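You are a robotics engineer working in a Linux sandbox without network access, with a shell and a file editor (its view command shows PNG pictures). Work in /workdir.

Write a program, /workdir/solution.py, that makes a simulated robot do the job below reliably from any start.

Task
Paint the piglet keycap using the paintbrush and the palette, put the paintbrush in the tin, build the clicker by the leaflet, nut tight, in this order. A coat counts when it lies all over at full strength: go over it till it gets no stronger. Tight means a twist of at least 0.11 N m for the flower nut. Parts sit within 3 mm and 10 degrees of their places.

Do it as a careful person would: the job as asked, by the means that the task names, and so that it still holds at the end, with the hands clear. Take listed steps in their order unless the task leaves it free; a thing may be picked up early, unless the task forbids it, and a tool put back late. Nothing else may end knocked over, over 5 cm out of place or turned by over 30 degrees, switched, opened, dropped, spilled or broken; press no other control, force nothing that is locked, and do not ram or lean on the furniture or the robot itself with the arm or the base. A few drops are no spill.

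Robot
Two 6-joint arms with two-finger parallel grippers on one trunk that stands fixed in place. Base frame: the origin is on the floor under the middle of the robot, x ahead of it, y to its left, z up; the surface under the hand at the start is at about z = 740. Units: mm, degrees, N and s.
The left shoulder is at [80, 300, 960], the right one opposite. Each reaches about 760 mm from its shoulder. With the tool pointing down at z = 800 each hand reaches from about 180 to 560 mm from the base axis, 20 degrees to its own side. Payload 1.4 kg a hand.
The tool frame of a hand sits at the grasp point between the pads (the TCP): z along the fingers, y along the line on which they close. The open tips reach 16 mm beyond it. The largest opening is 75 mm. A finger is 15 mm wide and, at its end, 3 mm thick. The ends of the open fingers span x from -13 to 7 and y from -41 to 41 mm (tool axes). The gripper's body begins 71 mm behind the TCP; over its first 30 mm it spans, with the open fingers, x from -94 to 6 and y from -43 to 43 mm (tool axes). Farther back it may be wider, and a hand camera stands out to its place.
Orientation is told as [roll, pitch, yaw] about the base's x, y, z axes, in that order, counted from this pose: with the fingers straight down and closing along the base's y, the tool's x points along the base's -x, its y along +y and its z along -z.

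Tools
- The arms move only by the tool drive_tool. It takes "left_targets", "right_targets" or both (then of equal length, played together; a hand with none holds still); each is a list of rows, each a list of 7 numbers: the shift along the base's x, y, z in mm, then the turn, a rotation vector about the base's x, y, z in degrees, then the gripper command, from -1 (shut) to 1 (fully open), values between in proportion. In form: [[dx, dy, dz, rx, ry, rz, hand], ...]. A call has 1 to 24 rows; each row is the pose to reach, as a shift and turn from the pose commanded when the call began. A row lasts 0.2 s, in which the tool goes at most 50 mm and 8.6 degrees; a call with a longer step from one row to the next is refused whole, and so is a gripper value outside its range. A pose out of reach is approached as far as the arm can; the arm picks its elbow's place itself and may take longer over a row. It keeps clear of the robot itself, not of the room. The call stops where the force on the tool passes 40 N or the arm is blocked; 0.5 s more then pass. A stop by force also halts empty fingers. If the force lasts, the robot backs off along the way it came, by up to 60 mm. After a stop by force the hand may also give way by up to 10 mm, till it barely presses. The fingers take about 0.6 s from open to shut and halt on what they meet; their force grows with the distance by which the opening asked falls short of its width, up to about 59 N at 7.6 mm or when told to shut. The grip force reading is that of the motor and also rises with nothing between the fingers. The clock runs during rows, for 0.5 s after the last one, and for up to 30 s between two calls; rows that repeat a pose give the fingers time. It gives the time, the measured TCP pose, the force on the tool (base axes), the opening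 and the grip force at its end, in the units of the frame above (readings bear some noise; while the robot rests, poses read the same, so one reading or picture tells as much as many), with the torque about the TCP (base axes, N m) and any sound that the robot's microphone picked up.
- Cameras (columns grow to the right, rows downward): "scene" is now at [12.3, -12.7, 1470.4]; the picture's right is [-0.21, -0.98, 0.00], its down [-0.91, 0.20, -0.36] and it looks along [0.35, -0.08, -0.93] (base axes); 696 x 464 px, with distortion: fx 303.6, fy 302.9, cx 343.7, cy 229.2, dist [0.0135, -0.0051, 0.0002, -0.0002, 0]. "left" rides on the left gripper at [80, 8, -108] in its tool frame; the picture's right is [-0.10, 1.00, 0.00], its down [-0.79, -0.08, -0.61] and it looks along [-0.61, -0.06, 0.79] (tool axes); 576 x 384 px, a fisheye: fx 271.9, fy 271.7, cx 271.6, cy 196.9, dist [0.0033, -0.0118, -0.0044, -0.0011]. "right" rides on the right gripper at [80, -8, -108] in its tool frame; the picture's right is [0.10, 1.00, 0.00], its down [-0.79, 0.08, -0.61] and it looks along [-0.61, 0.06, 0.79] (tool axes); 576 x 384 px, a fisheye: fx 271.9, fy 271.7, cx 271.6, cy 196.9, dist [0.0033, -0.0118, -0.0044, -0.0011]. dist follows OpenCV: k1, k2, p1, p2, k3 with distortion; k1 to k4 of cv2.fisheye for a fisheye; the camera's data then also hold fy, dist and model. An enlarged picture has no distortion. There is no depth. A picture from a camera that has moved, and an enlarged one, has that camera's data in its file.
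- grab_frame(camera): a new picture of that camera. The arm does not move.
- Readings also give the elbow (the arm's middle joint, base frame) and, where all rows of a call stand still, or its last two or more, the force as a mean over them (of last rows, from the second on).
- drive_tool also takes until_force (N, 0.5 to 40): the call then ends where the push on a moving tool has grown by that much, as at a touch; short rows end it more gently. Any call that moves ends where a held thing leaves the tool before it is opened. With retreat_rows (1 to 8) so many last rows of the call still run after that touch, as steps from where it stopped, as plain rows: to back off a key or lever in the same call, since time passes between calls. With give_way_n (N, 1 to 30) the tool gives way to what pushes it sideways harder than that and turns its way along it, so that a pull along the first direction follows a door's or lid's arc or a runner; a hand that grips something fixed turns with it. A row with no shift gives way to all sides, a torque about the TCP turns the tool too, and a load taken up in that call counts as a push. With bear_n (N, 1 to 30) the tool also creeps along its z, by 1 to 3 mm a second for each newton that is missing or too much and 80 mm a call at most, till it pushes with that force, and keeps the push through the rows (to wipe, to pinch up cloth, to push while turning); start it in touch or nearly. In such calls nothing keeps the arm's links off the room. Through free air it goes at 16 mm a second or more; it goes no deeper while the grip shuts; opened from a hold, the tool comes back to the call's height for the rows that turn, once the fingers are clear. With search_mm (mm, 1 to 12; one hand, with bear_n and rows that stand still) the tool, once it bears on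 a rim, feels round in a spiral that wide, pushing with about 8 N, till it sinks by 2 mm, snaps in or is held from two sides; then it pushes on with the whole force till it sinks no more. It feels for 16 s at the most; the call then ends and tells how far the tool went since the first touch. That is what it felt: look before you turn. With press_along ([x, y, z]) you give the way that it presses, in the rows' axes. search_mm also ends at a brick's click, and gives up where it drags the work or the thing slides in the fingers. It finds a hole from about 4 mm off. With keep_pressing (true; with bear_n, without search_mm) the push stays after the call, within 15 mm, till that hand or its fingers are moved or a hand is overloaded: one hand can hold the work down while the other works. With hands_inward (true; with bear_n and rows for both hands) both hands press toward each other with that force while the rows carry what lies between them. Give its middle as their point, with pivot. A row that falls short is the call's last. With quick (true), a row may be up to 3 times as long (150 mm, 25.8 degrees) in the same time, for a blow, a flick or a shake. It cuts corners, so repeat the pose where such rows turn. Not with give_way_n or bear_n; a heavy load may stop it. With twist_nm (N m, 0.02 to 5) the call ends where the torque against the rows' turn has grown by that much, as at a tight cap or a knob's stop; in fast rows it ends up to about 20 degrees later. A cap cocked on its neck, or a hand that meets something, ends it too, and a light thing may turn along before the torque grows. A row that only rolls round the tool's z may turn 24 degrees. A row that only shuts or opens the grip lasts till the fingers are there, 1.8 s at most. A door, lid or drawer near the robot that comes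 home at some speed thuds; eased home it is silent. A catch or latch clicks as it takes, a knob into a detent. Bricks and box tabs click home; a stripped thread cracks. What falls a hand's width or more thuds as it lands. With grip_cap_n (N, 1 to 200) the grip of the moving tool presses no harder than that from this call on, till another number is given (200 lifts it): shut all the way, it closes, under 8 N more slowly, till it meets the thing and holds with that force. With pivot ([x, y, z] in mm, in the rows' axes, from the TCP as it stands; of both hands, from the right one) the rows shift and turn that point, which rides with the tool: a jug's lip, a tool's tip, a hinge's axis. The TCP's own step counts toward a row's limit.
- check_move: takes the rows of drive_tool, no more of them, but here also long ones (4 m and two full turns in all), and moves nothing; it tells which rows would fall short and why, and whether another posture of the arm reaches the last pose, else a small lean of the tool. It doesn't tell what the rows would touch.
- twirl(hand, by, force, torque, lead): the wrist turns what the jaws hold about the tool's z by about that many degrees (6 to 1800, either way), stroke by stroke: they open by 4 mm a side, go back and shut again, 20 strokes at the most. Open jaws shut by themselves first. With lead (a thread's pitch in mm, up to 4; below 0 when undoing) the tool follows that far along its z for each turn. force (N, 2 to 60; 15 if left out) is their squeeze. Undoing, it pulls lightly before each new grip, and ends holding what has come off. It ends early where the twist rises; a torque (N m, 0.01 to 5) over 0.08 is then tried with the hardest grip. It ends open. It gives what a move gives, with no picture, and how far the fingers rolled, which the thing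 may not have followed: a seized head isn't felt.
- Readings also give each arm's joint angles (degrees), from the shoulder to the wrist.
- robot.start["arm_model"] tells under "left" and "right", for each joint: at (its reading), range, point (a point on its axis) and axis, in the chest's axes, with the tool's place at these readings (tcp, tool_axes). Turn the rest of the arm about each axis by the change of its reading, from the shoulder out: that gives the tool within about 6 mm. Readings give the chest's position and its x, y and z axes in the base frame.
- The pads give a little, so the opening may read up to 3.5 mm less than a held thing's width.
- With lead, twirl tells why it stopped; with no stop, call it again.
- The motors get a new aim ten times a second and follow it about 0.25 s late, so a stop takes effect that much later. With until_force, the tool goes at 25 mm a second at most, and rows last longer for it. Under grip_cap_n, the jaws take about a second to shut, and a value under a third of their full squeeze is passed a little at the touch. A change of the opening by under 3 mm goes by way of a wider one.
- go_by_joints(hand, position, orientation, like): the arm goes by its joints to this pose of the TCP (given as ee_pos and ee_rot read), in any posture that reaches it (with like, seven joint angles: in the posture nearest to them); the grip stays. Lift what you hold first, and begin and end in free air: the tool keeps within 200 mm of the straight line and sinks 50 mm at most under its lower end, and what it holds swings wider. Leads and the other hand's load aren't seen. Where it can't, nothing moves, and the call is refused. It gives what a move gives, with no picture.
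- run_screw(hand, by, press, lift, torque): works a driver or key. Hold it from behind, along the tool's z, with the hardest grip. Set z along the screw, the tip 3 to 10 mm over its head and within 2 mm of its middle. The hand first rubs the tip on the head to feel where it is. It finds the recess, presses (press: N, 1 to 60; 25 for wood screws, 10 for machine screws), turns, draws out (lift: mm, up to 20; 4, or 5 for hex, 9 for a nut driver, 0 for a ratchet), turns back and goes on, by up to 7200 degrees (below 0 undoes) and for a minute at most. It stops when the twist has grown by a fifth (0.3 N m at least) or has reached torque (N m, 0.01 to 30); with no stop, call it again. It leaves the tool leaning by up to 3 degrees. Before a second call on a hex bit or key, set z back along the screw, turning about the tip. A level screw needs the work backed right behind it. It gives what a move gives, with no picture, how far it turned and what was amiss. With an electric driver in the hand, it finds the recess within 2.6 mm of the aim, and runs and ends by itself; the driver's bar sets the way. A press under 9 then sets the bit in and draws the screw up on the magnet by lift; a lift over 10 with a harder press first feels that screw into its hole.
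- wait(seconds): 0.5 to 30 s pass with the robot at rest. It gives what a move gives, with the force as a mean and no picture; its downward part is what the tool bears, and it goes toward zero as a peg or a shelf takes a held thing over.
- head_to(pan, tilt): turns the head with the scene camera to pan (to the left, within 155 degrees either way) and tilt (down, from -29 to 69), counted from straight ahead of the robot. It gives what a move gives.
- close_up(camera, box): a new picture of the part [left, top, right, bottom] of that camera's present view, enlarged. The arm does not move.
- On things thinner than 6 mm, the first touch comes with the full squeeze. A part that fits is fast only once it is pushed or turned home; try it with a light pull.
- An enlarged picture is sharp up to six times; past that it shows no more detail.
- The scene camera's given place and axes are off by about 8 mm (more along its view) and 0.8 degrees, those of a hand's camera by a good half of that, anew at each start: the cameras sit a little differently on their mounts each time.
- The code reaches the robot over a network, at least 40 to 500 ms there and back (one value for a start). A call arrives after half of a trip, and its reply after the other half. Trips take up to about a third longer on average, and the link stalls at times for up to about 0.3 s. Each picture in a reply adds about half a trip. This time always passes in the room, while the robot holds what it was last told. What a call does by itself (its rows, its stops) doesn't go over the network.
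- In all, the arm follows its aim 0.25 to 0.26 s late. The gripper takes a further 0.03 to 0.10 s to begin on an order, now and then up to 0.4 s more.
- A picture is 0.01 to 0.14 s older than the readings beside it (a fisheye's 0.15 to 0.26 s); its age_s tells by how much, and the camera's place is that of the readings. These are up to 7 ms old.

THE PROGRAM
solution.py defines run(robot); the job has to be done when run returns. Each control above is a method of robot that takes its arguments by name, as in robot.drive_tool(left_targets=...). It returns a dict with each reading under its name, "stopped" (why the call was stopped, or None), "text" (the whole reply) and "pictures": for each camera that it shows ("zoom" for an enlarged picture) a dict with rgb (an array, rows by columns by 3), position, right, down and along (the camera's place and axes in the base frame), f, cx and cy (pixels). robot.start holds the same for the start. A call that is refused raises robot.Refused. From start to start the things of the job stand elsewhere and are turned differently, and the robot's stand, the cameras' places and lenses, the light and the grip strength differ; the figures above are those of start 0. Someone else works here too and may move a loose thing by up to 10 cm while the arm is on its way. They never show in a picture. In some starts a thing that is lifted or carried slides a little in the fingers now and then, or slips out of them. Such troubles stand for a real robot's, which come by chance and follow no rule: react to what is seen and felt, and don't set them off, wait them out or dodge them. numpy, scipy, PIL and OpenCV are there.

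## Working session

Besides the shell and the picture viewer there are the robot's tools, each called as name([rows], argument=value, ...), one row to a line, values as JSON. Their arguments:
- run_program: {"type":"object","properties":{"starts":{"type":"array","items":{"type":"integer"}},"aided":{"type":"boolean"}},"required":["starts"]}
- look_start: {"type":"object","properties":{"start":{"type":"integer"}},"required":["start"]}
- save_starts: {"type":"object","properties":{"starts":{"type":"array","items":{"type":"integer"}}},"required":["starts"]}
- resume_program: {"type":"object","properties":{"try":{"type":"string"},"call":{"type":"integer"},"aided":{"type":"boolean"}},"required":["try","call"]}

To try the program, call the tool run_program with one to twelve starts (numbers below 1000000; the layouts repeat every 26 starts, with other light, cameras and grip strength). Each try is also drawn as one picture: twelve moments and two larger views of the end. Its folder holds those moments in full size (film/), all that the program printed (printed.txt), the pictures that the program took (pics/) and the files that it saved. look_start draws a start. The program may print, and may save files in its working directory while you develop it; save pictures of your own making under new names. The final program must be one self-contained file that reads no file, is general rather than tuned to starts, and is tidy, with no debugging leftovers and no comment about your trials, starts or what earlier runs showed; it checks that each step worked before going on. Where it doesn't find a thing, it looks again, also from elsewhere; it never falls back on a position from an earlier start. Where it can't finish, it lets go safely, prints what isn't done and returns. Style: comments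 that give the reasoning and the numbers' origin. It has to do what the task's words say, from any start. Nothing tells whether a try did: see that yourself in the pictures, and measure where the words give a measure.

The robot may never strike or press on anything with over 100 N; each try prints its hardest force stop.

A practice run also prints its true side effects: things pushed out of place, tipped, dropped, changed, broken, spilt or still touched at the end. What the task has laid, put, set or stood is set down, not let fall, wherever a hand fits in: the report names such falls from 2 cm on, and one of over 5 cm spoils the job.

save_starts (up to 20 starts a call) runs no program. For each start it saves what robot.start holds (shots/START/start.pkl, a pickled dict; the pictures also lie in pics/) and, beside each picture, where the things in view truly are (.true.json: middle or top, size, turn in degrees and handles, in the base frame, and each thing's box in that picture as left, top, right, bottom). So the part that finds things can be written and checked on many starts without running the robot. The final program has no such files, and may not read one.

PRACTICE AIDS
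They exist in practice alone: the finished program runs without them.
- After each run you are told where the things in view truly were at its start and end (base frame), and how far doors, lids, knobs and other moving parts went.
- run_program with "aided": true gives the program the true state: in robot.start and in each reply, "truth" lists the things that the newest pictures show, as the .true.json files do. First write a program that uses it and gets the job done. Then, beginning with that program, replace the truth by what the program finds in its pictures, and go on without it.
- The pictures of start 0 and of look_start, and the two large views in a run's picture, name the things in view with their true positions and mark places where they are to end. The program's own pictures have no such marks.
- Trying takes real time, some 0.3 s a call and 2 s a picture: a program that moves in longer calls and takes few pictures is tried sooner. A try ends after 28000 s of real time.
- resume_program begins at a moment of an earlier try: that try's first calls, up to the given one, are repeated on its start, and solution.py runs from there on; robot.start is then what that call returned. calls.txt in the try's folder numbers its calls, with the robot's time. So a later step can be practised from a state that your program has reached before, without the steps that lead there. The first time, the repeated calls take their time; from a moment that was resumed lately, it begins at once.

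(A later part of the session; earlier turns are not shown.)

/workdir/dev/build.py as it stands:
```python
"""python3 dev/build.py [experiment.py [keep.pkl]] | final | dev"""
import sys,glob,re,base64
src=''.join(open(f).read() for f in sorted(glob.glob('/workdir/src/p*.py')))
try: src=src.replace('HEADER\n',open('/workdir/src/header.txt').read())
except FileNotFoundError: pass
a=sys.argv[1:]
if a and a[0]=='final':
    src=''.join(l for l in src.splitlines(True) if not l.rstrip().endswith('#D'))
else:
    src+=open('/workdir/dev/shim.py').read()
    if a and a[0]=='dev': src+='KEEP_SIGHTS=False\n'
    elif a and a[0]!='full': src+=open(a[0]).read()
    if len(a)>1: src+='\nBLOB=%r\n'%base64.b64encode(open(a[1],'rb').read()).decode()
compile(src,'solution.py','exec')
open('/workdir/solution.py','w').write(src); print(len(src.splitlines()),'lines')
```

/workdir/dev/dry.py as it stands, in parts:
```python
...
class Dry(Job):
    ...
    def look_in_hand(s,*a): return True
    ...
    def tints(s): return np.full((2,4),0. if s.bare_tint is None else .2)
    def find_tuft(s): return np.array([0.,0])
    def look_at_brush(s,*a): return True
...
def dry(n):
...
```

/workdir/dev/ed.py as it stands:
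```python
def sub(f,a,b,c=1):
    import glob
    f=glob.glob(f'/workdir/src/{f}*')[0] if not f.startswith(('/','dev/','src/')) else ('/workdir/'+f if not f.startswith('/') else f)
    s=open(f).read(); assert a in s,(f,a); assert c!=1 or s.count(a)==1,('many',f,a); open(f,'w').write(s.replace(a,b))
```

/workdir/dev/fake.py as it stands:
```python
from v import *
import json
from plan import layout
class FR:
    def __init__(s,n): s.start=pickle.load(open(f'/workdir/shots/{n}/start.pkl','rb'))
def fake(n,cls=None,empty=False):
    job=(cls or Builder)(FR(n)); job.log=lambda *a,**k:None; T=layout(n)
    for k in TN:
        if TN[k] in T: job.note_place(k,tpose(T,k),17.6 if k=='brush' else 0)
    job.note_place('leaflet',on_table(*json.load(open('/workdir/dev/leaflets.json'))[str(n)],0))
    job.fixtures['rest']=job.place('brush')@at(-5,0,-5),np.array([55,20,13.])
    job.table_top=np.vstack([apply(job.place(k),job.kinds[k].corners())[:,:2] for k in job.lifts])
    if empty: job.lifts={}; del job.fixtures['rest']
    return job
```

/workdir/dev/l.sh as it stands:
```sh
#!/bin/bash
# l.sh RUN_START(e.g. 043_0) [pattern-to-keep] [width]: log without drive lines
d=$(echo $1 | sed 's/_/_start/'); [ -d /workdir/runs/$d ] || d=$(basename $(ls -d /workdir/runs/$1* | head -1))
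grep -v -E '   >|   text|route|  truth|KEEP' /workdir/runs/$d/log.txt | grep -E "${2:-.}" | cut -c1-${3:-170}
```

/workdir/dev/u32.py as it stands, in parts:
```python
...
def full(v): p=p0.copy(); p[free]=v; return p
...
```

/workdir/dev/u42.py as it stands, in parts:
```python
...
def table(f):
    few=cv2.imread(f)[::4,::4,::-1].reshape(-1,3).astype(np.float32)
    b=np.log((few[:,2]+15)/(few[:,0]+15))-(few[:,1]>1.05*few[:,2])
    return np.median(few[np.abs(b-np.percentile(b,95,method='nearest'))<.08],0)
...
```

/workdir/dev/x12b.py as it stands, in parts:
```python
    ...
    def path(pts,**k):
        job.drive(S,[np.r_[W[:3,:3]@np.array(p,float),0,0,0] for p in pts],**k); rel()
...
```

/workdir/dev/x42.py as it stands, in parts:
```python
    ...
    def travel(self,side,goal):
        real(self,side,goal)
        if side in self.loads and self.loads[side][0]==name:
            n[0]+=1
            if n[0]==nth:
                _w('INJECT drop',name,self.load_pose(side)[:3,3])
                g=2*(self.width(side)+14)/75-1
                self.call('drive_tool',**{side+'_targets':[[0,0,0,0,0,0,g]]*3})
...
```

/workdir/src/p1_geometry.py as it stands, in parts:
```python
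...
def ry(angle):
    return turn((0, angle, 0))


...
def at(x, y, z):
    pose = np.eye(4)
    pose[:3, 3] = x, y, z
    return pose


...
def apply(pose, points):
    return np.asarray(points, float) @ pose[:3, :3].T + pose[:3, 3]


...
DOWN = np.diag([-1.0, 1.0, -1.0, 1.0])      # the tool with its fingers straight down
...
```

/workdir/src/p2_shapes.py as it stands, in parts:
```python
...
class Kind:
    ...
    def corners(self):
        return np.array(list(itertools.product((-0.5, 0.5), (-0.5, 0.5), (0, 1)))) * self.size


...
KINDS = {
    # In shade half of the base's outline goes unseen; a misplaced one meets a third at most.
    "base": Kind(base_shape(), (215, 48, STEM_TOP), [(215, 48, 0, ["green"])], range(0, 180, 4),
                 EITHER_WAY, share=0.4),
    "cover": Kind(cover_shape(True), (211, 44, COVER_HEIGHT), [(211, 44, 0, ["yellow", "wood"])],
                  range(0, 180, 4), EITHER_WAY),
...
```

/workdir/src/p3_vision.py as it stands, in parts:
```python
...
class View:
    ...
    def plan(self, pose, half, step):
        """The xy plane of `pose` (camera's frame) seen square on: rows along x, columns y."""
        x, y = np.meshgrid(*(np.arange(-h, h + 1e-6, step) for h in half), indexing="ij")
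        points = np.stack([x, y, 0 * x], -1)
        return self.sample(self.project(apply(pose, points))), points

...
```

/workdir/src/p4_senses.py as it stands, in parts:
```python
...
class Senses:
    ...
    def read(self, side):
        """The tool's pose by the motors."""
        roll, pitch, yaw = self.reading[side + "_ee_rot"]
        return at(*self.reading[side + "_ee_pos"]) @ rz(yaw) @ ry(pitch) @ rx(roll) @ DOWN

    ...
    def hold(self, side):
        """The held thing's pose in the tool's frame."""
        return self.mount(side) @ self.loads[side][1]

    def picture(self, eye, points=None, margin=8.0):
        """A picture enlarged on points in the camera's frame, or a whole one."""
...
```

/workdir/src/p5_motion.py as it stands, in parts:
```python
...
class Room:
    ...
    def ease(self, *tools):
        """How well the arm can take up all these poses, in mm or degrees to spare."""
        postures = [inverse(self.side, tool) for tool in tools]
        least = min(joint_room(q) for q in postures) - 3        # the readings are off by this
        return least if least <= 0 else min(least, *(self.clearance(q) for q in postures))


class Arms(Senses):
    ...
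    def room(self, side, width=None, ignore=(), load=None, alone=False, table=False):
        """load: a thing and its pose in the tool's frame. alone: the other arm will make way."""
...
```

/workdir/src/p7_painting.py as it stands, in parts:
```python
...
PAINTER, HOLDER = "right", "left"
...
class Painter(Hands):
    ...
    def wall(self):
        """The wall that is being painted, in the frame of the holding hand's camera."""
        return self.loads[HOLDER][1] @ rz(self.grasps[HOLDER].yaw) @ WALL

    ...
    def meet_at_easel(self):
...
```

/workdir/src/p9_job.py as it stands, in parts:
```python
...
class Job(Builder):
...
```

View /workdir/view/a.png

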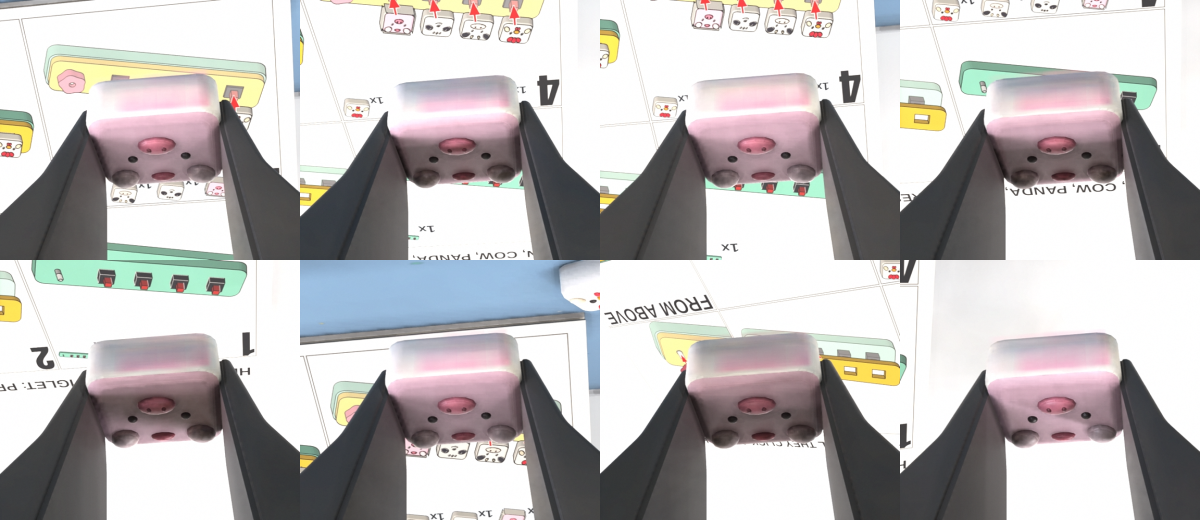

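```bash
cd /workdir/dev; cat > edit30.py <<'E'
from ed import sub
sub('p7','''# paint and all. It is then judged with the hand in this pose, where it faces slightly downward.
SHADE, GLARE = at(380, 230, 870) @ ry(-25) @ DOWN, 240
''','''# paint and all. It is then judged with the hand in this pose, where it faces the table.
SHADE, GLARE = at(420, 230, 930) @ ry(-72) @ DOWN, 240
''')
sub('p7','''    def patch_colours(self):
        """Red and green of the wall's patches, as the camera gives them."""
        view = self.look_in_hand(HOLDER)
''','''    def cap_picture(self):
        return self.picture(HOLDER, apply(self.loads[HOLDER][1], KINDS["piglet"].corners()), 14)

    def patch_colours(self, view):
        """Red and green of the wall's patches, as the camera gives them."""
''')
sub('p7','''            self.travel(HOLDER, SHADE)
        colours = self.patch_colours() + 1
        self.log("patches", self.is_dazzled, colours.min((0, 1)), colours.max((0, 1)))  #D
        if self.is_dazzled:
            self.meet_at_easel()
''','''            self.travel(HOLDER, SHADE)
            view = self.cap_picture()       # no outline is fitted here, before the white leaflet
            self.meet_at_easel()
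        else:
            view = self.look_in_hand(HOLDER)
        colours = self.patch_colours(view) + 1
        self.log("patches", self.is_dazzled, colours.min((0, 1)), colours.max((0, 1)))  #D
''')
sub('p7','''        view = self.picture(HOLDER, apply(self.loads[HOLDER][1], KINDS["piglet"].corners()), 14)
        rgb, points = view.plan(self.wall(), (24''','''        view = self.cap_picture()
        rgb, points = view.plan(self.wall(), (24''')
sub('p7','self.patch_colours().max()','self.patch_colours(self.cap_picture()).max()')
E
PYTHONPATH=.:$PYTHONPATH python3 edit30.py; python3 - <<'E'
import re
p='/workdir/dev/dry.py'; s=open(p).read()
if 'cap_picture' not in s:
    s=s.replace("    def find_tuft(s)","    def cap_picture(s): return None\n    def patch_colours(s,v): return np.full((2,4,2),200.)\n    def find_tuft(s)"); open(p,'w').write(s)
E
OMP_NUM_THREADS=1 python3 - <<'E'
import sys; sys.path.insert(0,'/workdir/dev')
from dry import *
import dry as D
class G(Dry):
    def patch_colours(s,v): return np.full((2,4,2),250.)
    def tints(s):
        s.ease=s.room('left',load=('piglet',s.hold('left')),table=True).ease(SHADE); Job.tints(s); return Dry.tints(s)
    def steps(s):
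        return itertools.islice(Job.steps(s),4)
    def log(s,*a,**k):
        if a[0]=='route' and s.is_dazzled and len(s.notes)<2: s.notes.append(f'route {a[1]} {a[2]} {a[3]} {a[-1]:.0f} ease {s.ease:.0f}')
D.Dry=G
for n in range(0,26,1): j=D.dry(n)
E
cd ..; printf 'GLARE=205\nTRIES=3\n' > dev/x47.py; python3 dev/build.py dev/x47.py
```

```text
0 OK 79 830 2s route left 0 0 52 ease 15 | route left 0 0 52 ease 15
1 OK 69 744 2s route left 0 0 52 ease 15 | route left 0 0 52 ease 15
2 OK 69 736 1s route left 0 0 52 ease 15 | route left 0 0 52 ease 15
3 OK 81 834 4s route left 0 0 52 ease 15 | route left 0 0 52 ease 15
4 OK 67 761 2s route left 0 0 47 ease 15 | route left 0 0 47 ease 15
5 OK 69 753 2s route left 0 0 52 ease 15 | route left 0 0 52 ease 15
6 OK 78 798 2s route left 0 0 52 ease 15 | route left 0 0 52 ease 15
7 OK 68 741 2s route left 0 0 52 ease 15 | route left 0 0 52 ease 15
8 OK 67 721 2s route left 0 0 52 ease 15 | route left 0 0 52 ease 15
9 OK 67 750 2s route left 0 0 52 ease 15 | route left 0 0 52 ease 15
10 OK 70 794 2s route left 0 0 52 ease 15 | route left 0 0 52 ease 15
11 OK 70 743 2s route left 0 0 52 ease 15 | route left 0 0 52 ease 15
12 OK 71 756 2s route left 0 0 52 ease 15 | route left 0 0 52 ease 15
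13 OK 70 753 2s route left 0 0 52 ease 15 | route left 0 0 52 ease 15
14 OK 67 729 1s route left 0 0 52 ease 15 | route left 0 0 52 ease 15
15 OK 67 746 1s route left 0 0 52 ease 15 | route left 0 0 52 ease 15
16 OK 69 765 1s route left 0 0 52 ease 15 | route left 0 0 52 ease 15
17 OK 69 781 2s route left 0 0 52 ease 15 | route left 0 0 52 ease 15
18 OK 68 752 1s route left 0 0 52 ease 15 | route left 0 0 52 ease 15
19 OK 70 729 1s route left 0 0 52 ease 15 | route left 0 0 52 ease 15
20 OK 67 726 3s route left 0 0 52 ease 15 | route left 0 0 52 ease 15
21 OK 66 706 1s route left 0 0 52 ease 15 | route left 0 0 52 ease 15
22 OK 67 747 2s route left 0 0 52 ease 15 | route left 0 0 52 ease 15
23 OK 71 755 1s route left 0 0 52 ease 15 | route left 0 0 52 ease 15
24 OK 68 730 1s route left 0 0 52 ease 15 | route left 0 0 52 ease 15
25 OK 69 749 1s route left 0 0 52 ease 15 | route left 0 0 52 ease 15
2508 lines
```

```bash
cd /workdir; ls dev/x47.py dev/final_v3.py; cat dev/x47.py; wc -l solution.py; grep -n "GLARE\|SHADE\|TRIES" solution.py
```

```text
dev/final_v3.py
dev/x47.py
GLARE=205
TRIES=3
2508 solution.py
1724:SHADE, GLARE = at(420, 230, 930) @ ry(-72) @ DOWN, 240
1836:            self.travel(HOLDER, SHADE)
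1924:            self.is_dazzled = self.patch_colours(self.cap_picture()).max() > GLARE
2345:TRIES = 8
2391:        for count in range(TRIES):
2507:GLARE=205
2508:TRIES=3
```

run_program(starts=[276,1071,257,273], aided=true)

```text
start 276: the program ran to its end; ended at 2055 s after 1078 calls; force stops 0; side effects: none; picture: runs/082_start276/film.png
truly, at the start (base frame, mm): paintbrush middle [410.0, -240.0, 762.0], turned -7.0 degrees; piglet keycap middle [395.0, 86.0, 747.0], turned -108.0 degrees; palette middle [509.0, -231.0, 745.0], turned -72.0 degrees; tin top [300.0, -273.0, 744.0], turned -93.0 degrees; clicker base middle [297.0, 21.0, 759.0], turned 111.0 degrees; clicker cover middle [337.0, 364.0, 744.0], turned -75.0 degrees; flower nut middle [422.0, 360.0, 747.0], turned -48.0 degrees; hen keycap middle [497.0, 279.0, 747.0], turned -63.0 degrees; cow keycap middle [473.0, 54.0, 747.0], turned 148.0 degrees; panda keycap middle [400.0, 153.0, 747.0], turned 87.0 degrees; brush rest middle [410.0, -245.0, 752.0], turned -97.0 degrees; tin middle [300.0, -273.0, 749.0], turned -93.0 degrees; first switch stem middle [325.0, -52.0, 774.0], slid to -0.0 (shut 0.0, open 3.0); fourth switch stem middle [284.0, 55.0, 774.0], slid to -0.0 (shut 0.0, open 3.0); third switch stem middle [298.0, 19.0, 774.0], slid to -0.0 (shut 0.0, open 3.0); second switch stem middle [311.0, -16.0, 774.0], slid to -0.0 (shut 0.0, open 3.0)
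truly, at the end (base frame, mm): paintbrush middle [300.0, -276.0, 749.0], turned -3.0 degrees; piglet keycap middle [285.0, 57.0, 781.0], turned 111.0 degrees; palette middle [509.0, -231.0, 745.0], turned -72.0 degrees; tin top [299.0, -273.0, 744.0], turned -93.0 degrees; clicker base middle [298.0, 23.0, 759.0], turned 110.0 degrees; clicker cover middle [297.0, 23.0, 762.0], turned 111.0 degrees; flower nut middle [268.0, 103.0, 774.0], turned -110.0 degrees; hen keycap middle [325.0, -50.0, 781.0], turned 111.0 degrees; cow keycap middle [312.0, -15.0, 781.0], turned 110.0 degrees; panda keycap middle [298.0, 21.0, 781.0], turned 111.0 degrees; tin middle [299.0, -273.0, 749.0], turned -93.0 degrees; brush rest middle [410.0, -245.0, 752.0], turned -97.0 degrees
truly, parts that move: first switch stem slides from 0 (shut) to 3 (open) mm: -0 at the start, -0 to 3 on the way, -0 at the end; fourth switch stem slides from 0 (shut) to 3 (open) mm: -0 at the start, -0 to -0 on the way, -0 at the end; third switch stem slides from 0 (shut) to 3 (open) mm: -0 at the start, -0 to 3 on the way, -0 at the end; second switch stem slides from 0 (shut) to 3 (open) mm: -0 at the start, -0 to 3 on the way, -0 at the end
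Done.

start 1071: the program ran to its end; ended at 2062 s after 1087 calls; force stops 0; side effects: none; picture: runs/082_start1071/film.png
truly, at the start (base frame, mm): paintbrush middle [372.0, -278.0, 762.0], turned 0.0 degrees; piglet keycap middle [279.0, -13.0, 747.0], turned 9.0 degrees; palette middle [459.0, -279.0, 745.0], turned -91.0 degrees; tin top [281.0, -339.0, 744.0], turned -91.0 degrees; clicker base middle [469.0, -83.0, 759.0], turned 89.0 degrees; clicker cover middle [524.0, 248.0, 744.0], turned -110.0 degrees; flower nut middle [327.0, 358.0, 747.0], turned 71.0 degrees; hen keycap middle [303.0, 181.0, 747.0], turned -12.0 degrees; cow keycap middle [423.0, 168.0, 747.0], turned -74.0 degrees; panda keycap middle [298.0, 127.0, 747.0], turned 141.0 degrees; brush rest middle [372.0, -283.0, 752.0], turned -90.0 degrees; tin middle [281.0, -339.0, 749.0], turned -91.0 degrees; first switch stem middle [468.0, -161.0, 774.0], slid to -0.0 (shut 0.0, open 3.0); second switch stem middle [468.0, -123.0, 774.0], slid to -0.0 (shut 0.0, open 3.0); third switch stem middle [469.0, -85.0, 774.0], slid to -0.0 (shut 0.0, open 3.0); fourth switch stem middle [470.0, -47.0, 774.0], slid to -0.0 (shut 0.0, open 3.0)
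truly, at the end (base frame, mm): paintbrush middle [279.0, -339.0, 749.0], turned -1.0 degrees; piglet keycap middle [415.0, 34.0, 781.0], turned 43.0 degrees; palette middle [459.0, -279.0, 745.0], turned -91.0 degrees; tin top [279.0, -339.0, 744.0], turned -91.0 degrees; clicker base middle [388.0, 10.0, 759.0], turned 43.0 degrees; clicker cover middle [388.0, 9.0, 762.0], turned 43.0 degrees; flower nut middle [450.0, 67.0, 774.0], turned 143.0 degrees; hen keycap middle [331.0, -44.0, 781.0], turned 43.0 degrees; cow keycap middle [359.0, -18.0, 781.0], turned 42.0 degrees; panda keycap middle [387.0, 8.0, 781.0], turned 42.0 degrees; tin middle [279.0, -339.0, 749.0], turned -91.0 degrees; brush rest middle [373.0, -283.0, 752.0], turned -90.0 degrees
truly, parts that move: first switch stem slides from 0 (shut) to 3 (open) mm: -0 at the start, -0 to 3 on the way, -0 at the end; second switch stem slides from 0 (shut) to 3 (open) mm: -0 at the start, -0 to 3 on the way, -0 at the end; third switch stem slides from 0 (shut) to 3 (open) mm: -0 at the start, -0 to 3 on the way, -0 at the end; fourth switch stem slides from 0 (shut) to 3 (open) mm: -0 at the start, -0 to 3 on the way, -0 at the end
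Done.

start 257: the program ran to its end; ended at 1971 s after 1060 calls; force stops 0; side effects: none; picture: runs/082_start257/film.png
truly, at the start (base frame, mm): paintbrush middle [412.0, -391.0, 762.0], turned -2.0 degrees; piglet keycap middle [360.0, -69.0, 747.0], turned -110.0 degrees; palette middle [501.0, -342.0, 745.0], turned -103.0 degrees; tin top [323.0, -372.0, 744.0], turned -81.0 degrees; clicker base middle [433.0, -163.0, 759.0], turned -161.0 degrees; clicker cover middle [516.0, 102.0, 744.0], turned -94.0 degrees; flower nut middle [371.0, 156.0, 747.0], turned 166.0 degrees; hen keycap middle [437.0, 39.0, 747.0], turned 116.0 degrees; cow keycap middle [453.0, -53.0, 747.0], turned -25.0 degrees; panda keycap middle [290.0, -63.0, 747.0], turned 159.0 degrees; fourth switch stem middle [399.0, -175.0, 774.0], slid to -0.0 (shut 0.0, open 3.0); brush rest middle [413.0, -396.0, 752.0], turned -92.0 degrees; tin middle [323.0, -372.0, 749.0], turned -81.0 degrees; third switch stem middle [435.0, -162.0, 774.0], slid to -0.0 (shut 0.0, open 3.0); second switch stem middle [471.0, -150.0, 774.0], slid to -0.0 (shut 0.0, open 3.0); first switch stem middle [507.0, -138.0, 774.0], slid to -0.0 (shut 0.0, open 3.0)
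truly, at the end (base frame, mm): paintbrush middle [320.0, -372.0, 749.0], turned 9.0 degrees; piglet keycap middle [314.0, 256.0, 781.0], turned 90.0 degrees; palette middle [502.0, -342.0, 745.0], turned -103.0 degrees; tin top [321.0, -372.0, 744.0], turned -81.0 degrees; clicker base middle [313.0, 220.0, 759.0], turned 90.0 degrees; clicker cover middle [314.0, 220.0, 762.0], turned 90.0 degrees; flower nut middle [314.0, 305.0, 774.0], turned 142.0 degrees; hen keycap middle [313.0, 142.0, 781.0], turned 90.0 degrees; cow keycap middle [313.0, 180.0, 781.0], turned 89.0 degrees; panda keycap middle [313.0, 218.0, 781.0], turned 90.0 degrees; tin middle [321.0, -372.0, 749.0], turned -81.0 degrees; brush rest middle [413.0, -393.0, 752.0], turned -92.0 degrees; fourth switch stem middle [314.0, 256.0, 774.0], slid to -0.0 (shut 0.0, open 3.0)
truly, parts that move: fourth switch stem slides from 0 (shut) to 3 (open) mm: -0 at the start, -0 to 3 on the way, -0 at the end; third switch stem slides from 0 (shut) to 3 (open) mm: -0 at the start, -0 to 3 on the way, -0 at the end; second switch stem slides from 0 (shut) to 3 (open) mm: -0 at the start, -0 to 3 on the way, -0 at the end; first switch stem slides from 0 (shut) to 3 (open) mm: -0 at the start, -0 to 3 on the way, -0 at the end
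Done.

start 273: the program ran to its end; ended at 1927 s after 1007 calls; force stops 0; side effects: none; picture: runs/082_start273/film.png
truly, at the start (base frame, mm): paintbrush middle [450.0, -326.0, 762.0], turned -2.0 degrees; piglet keycap middle [323.0, -64.0, 747.0], turned 90.0 degrees; palette middle [580.0, -438.0, 745.0], turned -155.0 degrees; tin top [307.0, -325.0, 744.0], turned -95.0 degrees; clicker base middle [504.0, -63.0, 759.0], turned -65.0 degrees; clicker cover middle [438.0, 276.0, 744.0], turned -2.0 degrees; flower nut middle [384.0, 207.0, 747.0], turned -99.0 degrees; hen keycap middle [327.0, 196.0, 747.0], turned 30.0 degrees; cow keycap middle [581.0, 114.0, 747.0], turned 165.0 degrees; panda keycap middle [322.0, -2.0, 747.0], turned -95.0 degrees; brush rest middle [450.0, -331.0, 752.0], turned -92.0 degrees; tin middle [307.0, -325.0, 749.0], turned -95.0 degrees; fourth switch stem middle [519.0, -96.0, 774.0], slid to -0.0 (shut 0.0, open 3.0); third switch stem middle [503.0, -61.0, 774.0], slid to -0.0 (shut 0.0, open 3.0); second switch stem middle [487.0, -27.0, 774.0], slid to -0.0 (shut 0.0, open 3.0); first switch stem middle [471.0, 8.0, 774.0], slid to -0.0 (shut 0.0, open 3.0)
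truly, at the end (base frame, mm): paintbrush middle [305.0, -327.0, 749.0], turned -5.0 degrees; piglet keycap middle [390.0, 25.0, 781.0], turned -88.0 degrees; palette middle [580.0, -438.0, 745.0], turned -155.0 degrees; tin top [307.0, -325.0, 744.0], turned -95.0 degrees; clicker base middle [388.0, 61.0, 759.0], turned -88.0 degrees; clicker cover middle [388.0, 62.0, 762.0], turned -88.0 degrees; flower nut middle [392.0, -23.0, 774.0], turned 3.0 degrees; hen keycap middle [385.0, 139.0, 781.0], turned -88.0 degrees; cow keycap middle [386.0, 101.0, 781.0], turned -88.0 degrees; panda keycap middle [388.0, 63.0, 781.0], turned -88.0 degrees; tin middle [307.0, -325.0, 749.0], turned -95.0 degrees; brush rest middle [449.0, -331.0, 752.0], turned -92.0 degrees
truly, parts that move: fourth switch stem slides from 0 (shut) to 3 (open) mm: -0 at the start, -0 to 3 on the way, -0 at the end; third switch stem slides from 0 (shut) to 3 (open) mm: -0 at the start, -0 to 3 on the way, -0 at the end; second switch stem slides from 0 (shut) to 3 (open) mm: -0 at the start, -0 to 3 on the way, -0 at the end; first switch stem slides from 0 (shut) to 3 (open) mm: -0 at the start, -0 to 3 on the way, -0 at the end
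Done.
```

```bash
cd /workdir; for s in 276 1071 257 273; do echo "== $s"; dev/l.sh 082_$s 'patches|\] coat|TROUBLE' 120 | cut -c1-200; done 2>&1 | head -120
```

```text
== 276
[95 134] patches True [161.27 165.18] [202.87 203.52] 
[118 182] patches True [196.53 175.13] [239.48 238.76] 
[118 182] coat [ 12  39 121  45] [  6 121 141  56] 0 
[129 203] patches True [186.72 169.24] [222.22 216.69] 
[129 203] coat [ 46  74 166  78] [ 28 213 224  93] 0 
[140 224] patches True [181.3  164.15] [219.21 213.13] 
[140 224] coat [ 42  73 164 151] [ 31 217 226 207] 0 
[151 246] patches True [190.11 166.02] [225.17 214.1 ] 
[151 246] coat [ 58 158 159 142] [ 54 220 228 208] 0 
[162 268] patches True [186.66 162.42] [221.48 206.49] 
[162 268] coat [156 158 162 147] [ 73 217 229 206] 0 
[173 289] patches True [202.97 176.7 ] [244.4  200.12] 
[173 289] coat [155 155 162 143] [203 216 225 205] 0 
[184 311] patches True [186.4  162.99] [227.52 185.18] 
[184 311] coat [161 158 161 141] [209 219 224 210] 1 
[195 332] patches True [172.95 150.77] [207.62 168.8 ] 
[195 332] coat [157 160 160 143] [210 219 232 206] 2 
[249 436] patches True [179.02 159.65] [217.37 207.74] 
[249 436] coat [ 43 162 158  57] [ 49 202 219  54] 0 
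[260 457] patches True [173.78 155.35] [215.47 201.49] 
[260 457] coat [ 73 158 156  53] [ 70 202 220  54] 0 
[271 479] patches True [173.76 154.24] [216.41 202.81] 
[271 479] coat [ 72 155 157  59] [ 68 200 214  90] 0 
[282 500] patches True [180.86 161.67] [220.12 202.92] 
[282 500] coat [149 156 156  58] [ 85 199 217  90] 0 
[293 522] patches True [188.41 167.5 ] [236.99 218.47] 
[293 522] coat [149 149 155  58] [ 85 197 216 191] 0 
[304 544] patches True [197.3  174.66] [243.1  203.19] 
[304 544] coat [147 153 155  61] [183 196 212 190] 0 
[315 565] patches True [199.31 175.27] [233.63 195.15] 
[315 565] coat [145 155 163  77] [183 192 213 184] 0 
[326 587] patches True [189.95 169.1 ] [240.7  199.55] 
[326 587] coat [147 151 154  69] [191 196 216 192] 1 
[337 609] patches True [175.57 154.37] [213.08 177.09] 
[337 609] coat [148 153 157 145] [188 197 218 192] 0 
[348 630] patches True [202.14 177.91] [247.44 206.98] 
[348 630] coat [145 153 154 147] [182 197 215 191] 1 
[359 652] patches True [180.15 158.06] [226.3  187.05] 
[359 652] coat [147 153 154 144] [194 199 215 192] 2 
[410 747] patches True [174.4  169.03] [217.13 210.15] 
[410 747] coat [ 5 44 47 44] [ 36 106 223  57] 0 
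[421 768] patches True [177.53 167.42] [229.13 212.9 ] 
[421 768] coat [42 76 66 46] [ 77 224 222  58] 0 
[432 790] patches True [184.31 166.12] [231.04 215.35] 
[432 790] coat [ 43  77 170  62] [ 74 221 220  97] 0 
[443 811] patches True [196.11 173.04] [243.53 222.47] 
[443 811] coat [ 58 156 168  60] [ 94 223 225 100] 0 
[454 833] patches True [178.17 158.37] [223.75 203.54] 
[454 833] coat [ 61 156 167  59] [ 98 225 226 213] 0 
[465 854] patches True [179.49 162.23] [231.99 210.21] 
[465 854] coat [ 70 148 154  51] [102 225 227 215] 1 
[476 876] patches True [163.16 147.17] [207.77 188.69] 
[476 876] coat [ 68 149 158  66] [100 227 228 216] 2 
[487 897] patches True [199.3  178.29] [248.92 203.26] 
[487 897] coat [ 71 152 157  70] [206 226 224 214] 0 
[498 919] patches True [179.74 157.92] [227.81 182.74] 
[498 919] coat [ 74 152 158 140] [224 227 227 215] 0 
[509 940] patches True [177.75 156.  ] [221.31 178.16] 
[509 940] coat [146 153 166 140] [220 229 228 214] 0 
[520 962] patches True [184.1  161.61] [234.28 188.22] 
[520 962] coat [147 150 156 135] [222 227 229 216] 1 
[531 984] patches True [176.35 155.55] [226.1  181.97] 
[531 984] coat [147 151 157 135] [220 227 227 215] 2 
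[542 1005] patches True [175.85 154.24] [224.07 179.79] 
[542 1005] coat [146 150 154 135] [223 230 230 216] 3 
[553 1027] patches True [184.42 161.83] [233.35 187.54] 
[553 1027] coat [146 154 154 134] [222 228 229 217] 4 
[564 1049] patches True [180.6  159.12] [228.18 183.52] 
[564 1049] coat [145 151 157 138] [221 227 230 215] 5 
[619 1155] patches True [183.57 166.21] [236.71 232.51] 
[619 1155] coat [ 24 182 177  32] [ 48 154 142  46] 0 
[630 1177] patches True [192.41 165.69] [232.4 220.3] 
[630 1177] coat [ 40 172 184  62] [ 66 194 189  63] 0 
[641 1198] patches True [197.82 169.69] [238.24 224.98] 
[641 1198] coat [ 40 164 183  64] [ 62 196 192  66] 1 
[652 1219] patches True [188.66 161.53] [229.99 219.6 ] 
[652 1219] coat [ 43 172 188  71] [ 67 195 189  68] 2 
[663 1240] patches True [198.66 177.71] [246.8  242.49] 
[663 1240] coat [ 26 139 129  41] [ 45 156 145  60] 3 
[674 1262] patches True [181.69 155.51] [222.01 215.05] 
[674 1262] coat [ 50 176 194  79] [ 64 195 190  86] 0 
[685 1283] patches True [162.11 144.36] [255.72 255.7 ] 
[685 1283] coat [19 26 23 10] [ 46 126 119  49] 1 
[696 1305] patches True [204.76 176.38] [246.69 227.09] 
[696 1305] coat [ 54 164 181  72] [177 201 195  90] 0 
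[707 1326] patches True [193.39 159.33] [238.99 221.03] 
[707 1326] coat [ 57 178 187  69] [187 202 192 191] 0 
[718 1347] patches True [202.65 165.67] [243.57 219.18] 
[718 1347] coat [124 176 183  66] [185 200 200 199] 0 
[729 1369] patches True [207.44 170.53] [249.19 230.52] 
[729 1369] coat [ 96 169 175 141] [167 201 192 193] 0 
[740 1390] patches True [200.27 163.88] [244.17 219.97] 
[740 1390] coat [123 180 187 162] [188 204 200 198] 0 
[751 1411] patches True [198.7  163.09] [243.14 218.12] 
[751 1411] coat [127 176 182 163] [184 202 193 195] 1 
[762 1432] patches True [198.18 162.01] [242.2  216.47] 
[762 1432] coat [131 181 187 164] [187 201 199 199] 2 
[773 1454] patches True [204.82 167.82] [246.15 224.7 ] 
[773 1454] coat [110 174 182 149] [181 200 194 196] 3 
[784 1475] patches True [188.63 154.31] [239.4  210.62] 
[784 1475] coat [147 180 189 171] [190 202 195 198] 0 
[795 1496] patches True [205.84 168.8 ] [246.91 224.92] 
[795 1496] coat [112 177 176 149] [172 201 192 196] 1 
[806 1518] patches True [206.34 169.32] [246.08 223.07] 
[806 1518] coat [115 174 177 164] [178 200 193 195] 2 
== 1071
[98 135] patches True [94.53 99.49] [118.25 123.09] 
[121 182] patches True [113.38 103.24] [141.34 146.59] 
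[121 182] coat [ -1  76 159 149] [  4 194 219 105] 0 
[132 203] patches True [102.2   91.23] [126.48 131.15] 
[132 203] coat [ 48 164 163 146] [  4 200 217 106] 0 
[143 225] patches True [103.91  93.36] [129.31 134.07] 
[143 225] coat [ 49 163 163 146] [  4 201 215 213] 0 
[154 246] patches True [107.07  96.49] [134.01 131.83] 
[154 246] coat [ 49 160 160 147] [ 57 201 216 207] 0 
[165 267] patches True [108.44  96.89] [134.27 129.89] 
[165 267] coat [ 61 163 163 150] [ 73 194 217 205] 0 
[176 288] patches True [105.16  95.18] [131.89 127.42] 
[176 288] coat [ 65 167 159 141] [ 75 196 212 194] 1 
```

```bash
cd /workdir; python3 dev/walls.py 082; sed -n 1715,1990p solution.py
```

```text
082_start1071 [(251, 27), (445, 29), (666, 35), (846, 28)]
082_start257 [(248, 25), (402, 22), (585, 28), (787, 31)]
082_start273 [(272, 31), (420, 21), (588, 25), (746, 24)]
082_start276 [(224, 23), (401, 25), (614, 33), (863, 40)]
# The brush is held like a pen, with its tip in the hand's picture. On its rest the fingers can
# reach round it; on the table they cannot.
PEN_GRASPS = {(PAINTER, Grasp(8.5, BRUSH_RADIUS, tip, 22, 180, 28)): -tip for tip in (-6.5, 0.8)}
WALL = at(-14.5, 0, CAP_HEIGHT / 2) @ ry(-90)       # x up the wall, y along it, z out of it
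# The cap's pose, and the brush's roll on its wall, that leave the joints of both arms most room.
EASEL, BRUSH_ROLL = at(324, 65, 880) @ turn((-20, 35, 77)), 83.0
STAND_OFF = np.array([0.0, 0.0, 30.0])              # from here the brush casts no colour
# On the easel the wall faces the ceiling's light, and a bright camera may show it plain white,
# paint and all. It is then judged with the hand in this pose, where it faces the table.
SHADE, GLARE = at(420, 230, 930) @ ry(-72) @ DOWN, 240
# The coat grows patch by patch, in two rows of four. It is measured as the rise of ln(red/green),
# which goes in small steps up to 0.08 and then leaps to about 0.16 at full strength.
PATCH_XS, PATCH_YS, FULL_COAT = (-3.3, 3.8), (-10.3, -3.5, 3.3, 9.6), 0.1
# The tuft paints what lies within 6 mm of it, and only while it slides: some 140 mm for a patch.
# Beyond the wall's end it would catch on the way back, so the strokes stay within the wall.
STROKE, STROKE_ENDS = 17.0, {-1: -10.0, 1: 9.0}
TIP = (BRUSH_TIP, 0, BRUSH_RADIUS)
TIN_FLOOR = 4.0


def pointing(tip, heading, dip):
    """The brush with its tip at `tip`, pointing along `heading` and down by `dip`."""
    return at(*tip) @ rz(heading) @ ry(dip) @ at(-BRUSH_TIP, 0, -BRUSH_RADIUS)


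def is_wet(view, rgb):
    """Which pixels have the strong pink of the loaded tuft."""
    log = (np.log(rgb + 4) - np.log(TABLE_RGB + 4)) / view.saturation
    return (log[..., 0] - log[..., 1] > 0.45) & (log[..., 2] - log[..., 1] > 0)


class Painter(Hands):

    def __init__(self, robot):
        super().__init__(robot)
        self.bare_walls = set(QUARTERS)     # each by the yaw of the grasp that shows it
        self.bare_tint = None
        self.is_dazzled = False
        self.onlooker = None                # the holding hand's camera while nothing pushes it
        self.brush_sent = None              # the pose that the painting hand was last sent to
        # For each way along the wall, how far ahead of the tuft the soft arm must send the tip.
        self.leads = {1: np.array([6.0, 2.0, -3.0]), -1: np.array([3.0, -3.5, -3.0])}
        self.dip_height = 3.0               # the tuft meets the pool's floor at about 7

    def dip(self):
        """Move the tuft about in the pink pool.

        A push of 4 N across its tip swings the brush in the fingers. So it goes in steeply,
        presses only just, and is moved the way that the fingers hold it best.
        """
        def pool(height=0.0):
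            return at(*apply(self.place("palette"), (POOL_X, 0, height)))

        def tool(height, offset=up(0)):
            return self.carrying(PAINTER, pool(height) @ slant @ offset)

        self.locate("palette")
        ahead = at(-20, 0, 45)      # from here the hand's camera sees the palette
        slant = inv(pool()) @ self.easiest(
            PAINTER, [(abs(steep - 62) / 2 + abs(heading) / 40,
                       pool() @ pointing((0, 0, 0), heading, steep))
                      for steep in (62, 75, 48, 35) for heading in range(-180, 180, 15)],
            ("palette",), ahead)
        self.travel(PAINTER, tool(10, ahead))
        self.confirm(PAINTER, "palette")
        self.look_in_hand(PAINTER)
        for _ in range(3):
            self.settle(PAINTER, tool(20), 2)
            self.move(PAINTER, tool(self.dip_height), 3.0)
            self.log("dipped at", apply(inv(self.place("palette")) @ self.load_pose(PAINTER), TIP))  #D
            self.trace(PAINTER, [tool(0)] + [tool(2, at(0, y, 0)) for y in (0, 4, 7, 0, -4, -7, 0)])
            self.rise(PAINTER, 50)
            if self.look_at_brush(PAINTER):
                return
            self.dip_height = max(self.dip_height - 1.5, -3)
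        raise Trouble("the brush takes no paint")

    def wall(self):
        """The wall that is being painted, in the frame of the holding hand's camera."""
        return self.loads[HOLDER][1] @ rz(self.grasps[HOLDER].yaw) @ WALL

    def brushing(self, tip):
        """The tool's pose that puts the brush's tip at `tip` on the wall.

        The hand is turned as if the brush had not swung in it, since its joints have little room.
        """
        brush = self.onlooker @ self.wall() @ pointing(tip, BRUSH_ROLL, 90)
        tool = brush @ self.grasps[PAINTER].pose()
        return at(*(apply(brush, TIP) - apply(tool @ self.hold(PAINTER), TIP))) @ tool

    def brush_along(self, path):
        tools = [self.brush_sent] + [self.brushing(tip) for tip in path]
        self.trace(PAINTER, tools)
        self.brush_sent = tools[-1]

    def meet_at_easel(self):
        self.travel(HOLDER, self.carrying(HOLDER, EASEL @ rz(-self.grasps[HOLDER].yaw)))
        self.look_in_hand(HOLDER)
        self.onlooker = self.camera(HOLDER)
        self.travel(PAINTER, self.brushing(2 * STAND_OFF))
        self.look_in_hand(PAINTER)
        self.brush_sent = self.brushing(STAND_OFF)
        self.move(PAINTER, self.brush_sent, 8.0)

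    def draw_brush_back(self):
        self.brush_along([STAND_OFF * share for share in (1.5, 2, 2.5, 2.5)])

    def cap_picture(self):
        return self.picture(HOLDER, apply(self.loads[HOLDER][1], KINDS["piglet"].corners()), 14)

    def patch_colours(self, view):
        """Red and green of the wall's patches, as the camera gives them."""
        rgb, points = view.plan(self.wall() @ up(COAT), (7, 14), 0.2)
        rgb = rgb * view.table / TABLE_RGB
        return np.array([[rgb[(np.abs(points[..., :2] - (x, y)) < 1).all(-1)].mean(0)[:2]
                          for y in PATCH_YS] for x in PATCH_XS])

    def tints(self):
        """ln(red/green) of the wall's patches."""
        if self.is_dazzled:
            self.draw_brush_back()
            self.travel(HOLDER, SHADE)
            view = self.cap_picture()       # no outline is fitted here, before the white leaflet
            self.meet_at_easel()
        else:
            view = self.look_in_hand(HOLDER)
        colours = self.patch_colours(view) + 1
        self.log("patches", self.is_dazzled, colours.min((0, 1)), colours.max((0, 1)))  #D
        return np.log(colours[..., 0] / colours[..., 1])

    def find_tuft(self):
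        """Where the tuft bears on the wall, or None if there is no paint on it."""
        view = self.cap_picture()
        rgb, points = view.plan(self.wall(), (24, 22), 0.25)
        # Farther up lies the cap's top with the pink snout.
        wet = (is_wet(view, rgb) & (points[..., 0] < 12)).astype(np.uint8)
        patches = cv2.connectedComponents(cv2.morphologyEx(wet, cv2.MORPH_OPEN, np.ones((7, 7))))[1]
        sizes = np.bincount(patches.ravel(), minlength=2)[1:]
        self.log("tuft", sizes.max(), image=np.where((patches == sizes.argmax() + 1)[..., None], rgb * (0.6, 1, 0.6), rgb)[::-1])  #D
        if sizes.max() < 300:       # 20 square mm
            return None
        # The camera sees the tuft from behind, and its end is bent over by 1.5 mm.
        tuft = points[patches == sizes.argmax() + 1]
        end = tuft[:, 0].max()
        return np.array([end + 1.5, np.median(tuft[tuft[:, 0] > end - 3, 1])])

    def scrub(self, x, y, lag=6):
        """Stroke to and fro along the wall, each stroke ending outward at (x, y).

        The errors of both arms add up to some mm, and through the joints' play they differ
        between the two ways. So each way has its lead, which is corrected by where the tuft is
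        seen at the end. Gives how far off it was.
        """
        way = int(np.sign(y))
        end = (x, y, 0) + self.leads[way]
        middle, back = (end - (0, way * STROKE * share, 0) for share in (0.5, 1))
        self.brush_along([middle + (0, 0, z) for z in (16, 7, 0)] + [end, end]
                         + 3 * [middle, back, back, middle, end, end])
        tip = apply(inv(self.camera(HOLDER) @ self.wall()) @ self.load_pose(PAINTER), TIP)
        tuft = self.find_tuft()
        self.brush_along([end + (0, 0, 15), STAND_OFF, STAND_OFF])
        self.log("scrub", x, y, "cmd", end, "tip", tip, "tuft", tuft)  #D
        miss = np.r_[np.clip((x, y) - (tip[:2] if tuft is None else tuft), -8, 8), 0]
        if tuft is None or abs(tuft[1]) > 14:       # beyond the end, it seems higher than it is
            miss[0] = 0
        elif abs(tuft[0]) < 6:
            # In the air the tip trails by up to 3 mm; a lag of 6 mm is a push of 1 to 2 N.
            miss[2] = max(tip[2] - lag, -14) - end[2]
        # Friction holds the tuft back now more, now less, so that is made up for only slowly.
        self.leads[way] += miss * (0.7, 0.35 if way * miss[1] > 0 else 0.6, 0.8)
        self.leads[-way] += miss * (0.2, 0.1, 0.4)
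        return norm(miss)

    def take_aim(self):
        """Scrub the wall's middle till the strokes end where they should, either way."""
        misses = []
        for way in 3 * (1, -1):
            misses.append(self.scrub(0, 5 * way))
            if len(misses) > 1 and max(misses[-2:]) < 4:
                break

    def coat_wall(self):
        """Go over the wall, half by half, till neither gets stronger; whether it is then full."""
        coat, idle, way = np.zeros((2, 4)), 0, -1
        for _ in range(30):
            # With the sheen, full patches have 0.8 of the median or more; the others 0.7 at most.
            share = 0.75 if idle < 5 else 0.7
            thin = coat < max(share * np.median(coat), FULL_COAT)
            if idle > (7 if thin.any() else 1):
                break
            halves = {-1: thin[:, :2], 1: thin[:, 2:]}
            way = way if halves[way].any() and not halves[-way].any() else -way
            lower, upper = halves[way].any(1).astype(int)
            # While nothing grows, the strokes go farther out and press harder.
            self.scrub(2.0 * (upper - lower), STROKE_ENDS[way] + way * min(idle // 2, 2),
                       6 + min(idle, 3))
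            seen = self.tints() - self.bare_tint
            idle = 0 if (seen - coat).max() > 0.01 else idle + 1
            coat = np.maximum(coat, seen)
            self.log("coat", *np.round(1000 * seen).astype(int), idle)  #D
        return not thin.any()

    def paint_wall(self):
        self.fetch("piglet", {(HOLDER, Grasp(29, 7, 2, 0, yaw, -15)): 0 for yaw in self.bare_walls})
        self.fetch("brush", PEN_GRASPS)
        self.make_way(HOLDER)
        self.dip()
        self.meet_at_easel()
        if self.bare_tint is None:
            self.is_dazzled = self.patch_colours(self.cap_picture()).max() > GLARE
            self.bare_tint = self.tints()
        self.take_aim()
        full = self.coat_wall()
        self.draw_brush_back()
        if not full:
            self.dip_height = max(self.dip_height - 1, -3)
            raise Trouble("the coat has stopped short of full strength")
        self.bare_walls.remove(self.grasps[HOLDER].yaw)
        self.kinds["piglet"] = cap_kind("piglet", set(QUARTERS) - self.bare_walls)

    def make_way(self, side):
        """Keep the cap out of the way between the palette and the wall."""
        if self.tool(side)[1, 3] < 160:
            self.travel(side, at(320, 230, 860) @ DOWN)

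    def put_brush_away(self):
        if PAINTER in self.loads or not self.brush_is_in_tin():
            self.lay_brush_in_tin()
            if not self.brush_is_in_tin():
                raise Trouble("the brush is not in the tin")

    def lay_brush_in_tin(self):
        self.fetch("brush", PEN_GRASPS)
        self.locate("tin")
        self.look_in_hand(PAINTER)
        # The tin is 242 by 62 mm inside, and the round brush may be rolled any way.
        choices = []
        for x, yaw, roll in itertools.product((0, -12, 12), (0, -6, 6, 180, 174, 186),
                                              (0, -15, 15, -30, 30)):
            pose = (self.place("tin") @ at(x, 0, TIN_FLOOR + BRUSH_RADIUS) @ rz(yaw) @ rx(roll)
                    @ up(-BRUSH_RADIUS))
            fingers = apply(self.carrying(PAINTER, pose), np.vstack(finger_solids(26)))
            lift = max(0, TABLE_Z + TIN_FLOOR + 1 - fingers[:, 2].min())
            choices.append((abs(x) / 6 + 3 * (yaw % 180 != 0) + abs(roll) / 5, up(lift) @ pose))
        bed = inv(self.place("tin")) @ self.easiest(PAINTER, choices, ("tin",))
        self.approach(PAINTER, self.carrying(PAINTER, up(40) @ self.place("tin") @ bed))
        self.confirm(PAINTER, "tin")
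        self.look_in_hand(PAINTER)
        self.settle(PAINTER, self.carrying(PAINTER, up(22) @ self.place("tin") @ bed), 2)
        self.move(PAINTER, self.carrying(PAINTER, self.place("tin") @ bed), 4.0)
        self.release(PAINTER)

    def brush_is_in_tin(self):
        """Look from the head and, since the robot's slab may hide it from there, from the hand."""
        self.locate("tin")
        self.park(PAINTER)
        if self.sees_brush_in_tin("scene"):
            return True
        for tool in self.vantages(PAINTER, self.place("tin")[:3, 3], 130)[:2]:
            self.approach(PAINTER, tool)
            if self.sees_brush_in_tin(PAINTER):
                return True
        return False

    def sees_brush_in_tin(self, eye):
        """Whether most of the red handle, 150 mm long, shows within the tin."""
        tin = inv(self.camera(eye)) @ self.place("tin")
        view = self.picture(eye, apply(tin, KINDS["tin"].corners()))
        rgb, _ = view.plan(tin @ up(TIN_FLOOR + BRUSH_RADIUS), (122, 32), 1.0)
        length = np.isin(view.colours(rgb), REDS).any(1).sum()
        self.log("in tin", eye, length, image=rgb)  #D
        return length > 100


# ---------------------------------------------------------------------------------------------
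# Building the clicker. The left hand, on whose side the parts lie, puts them on.
```

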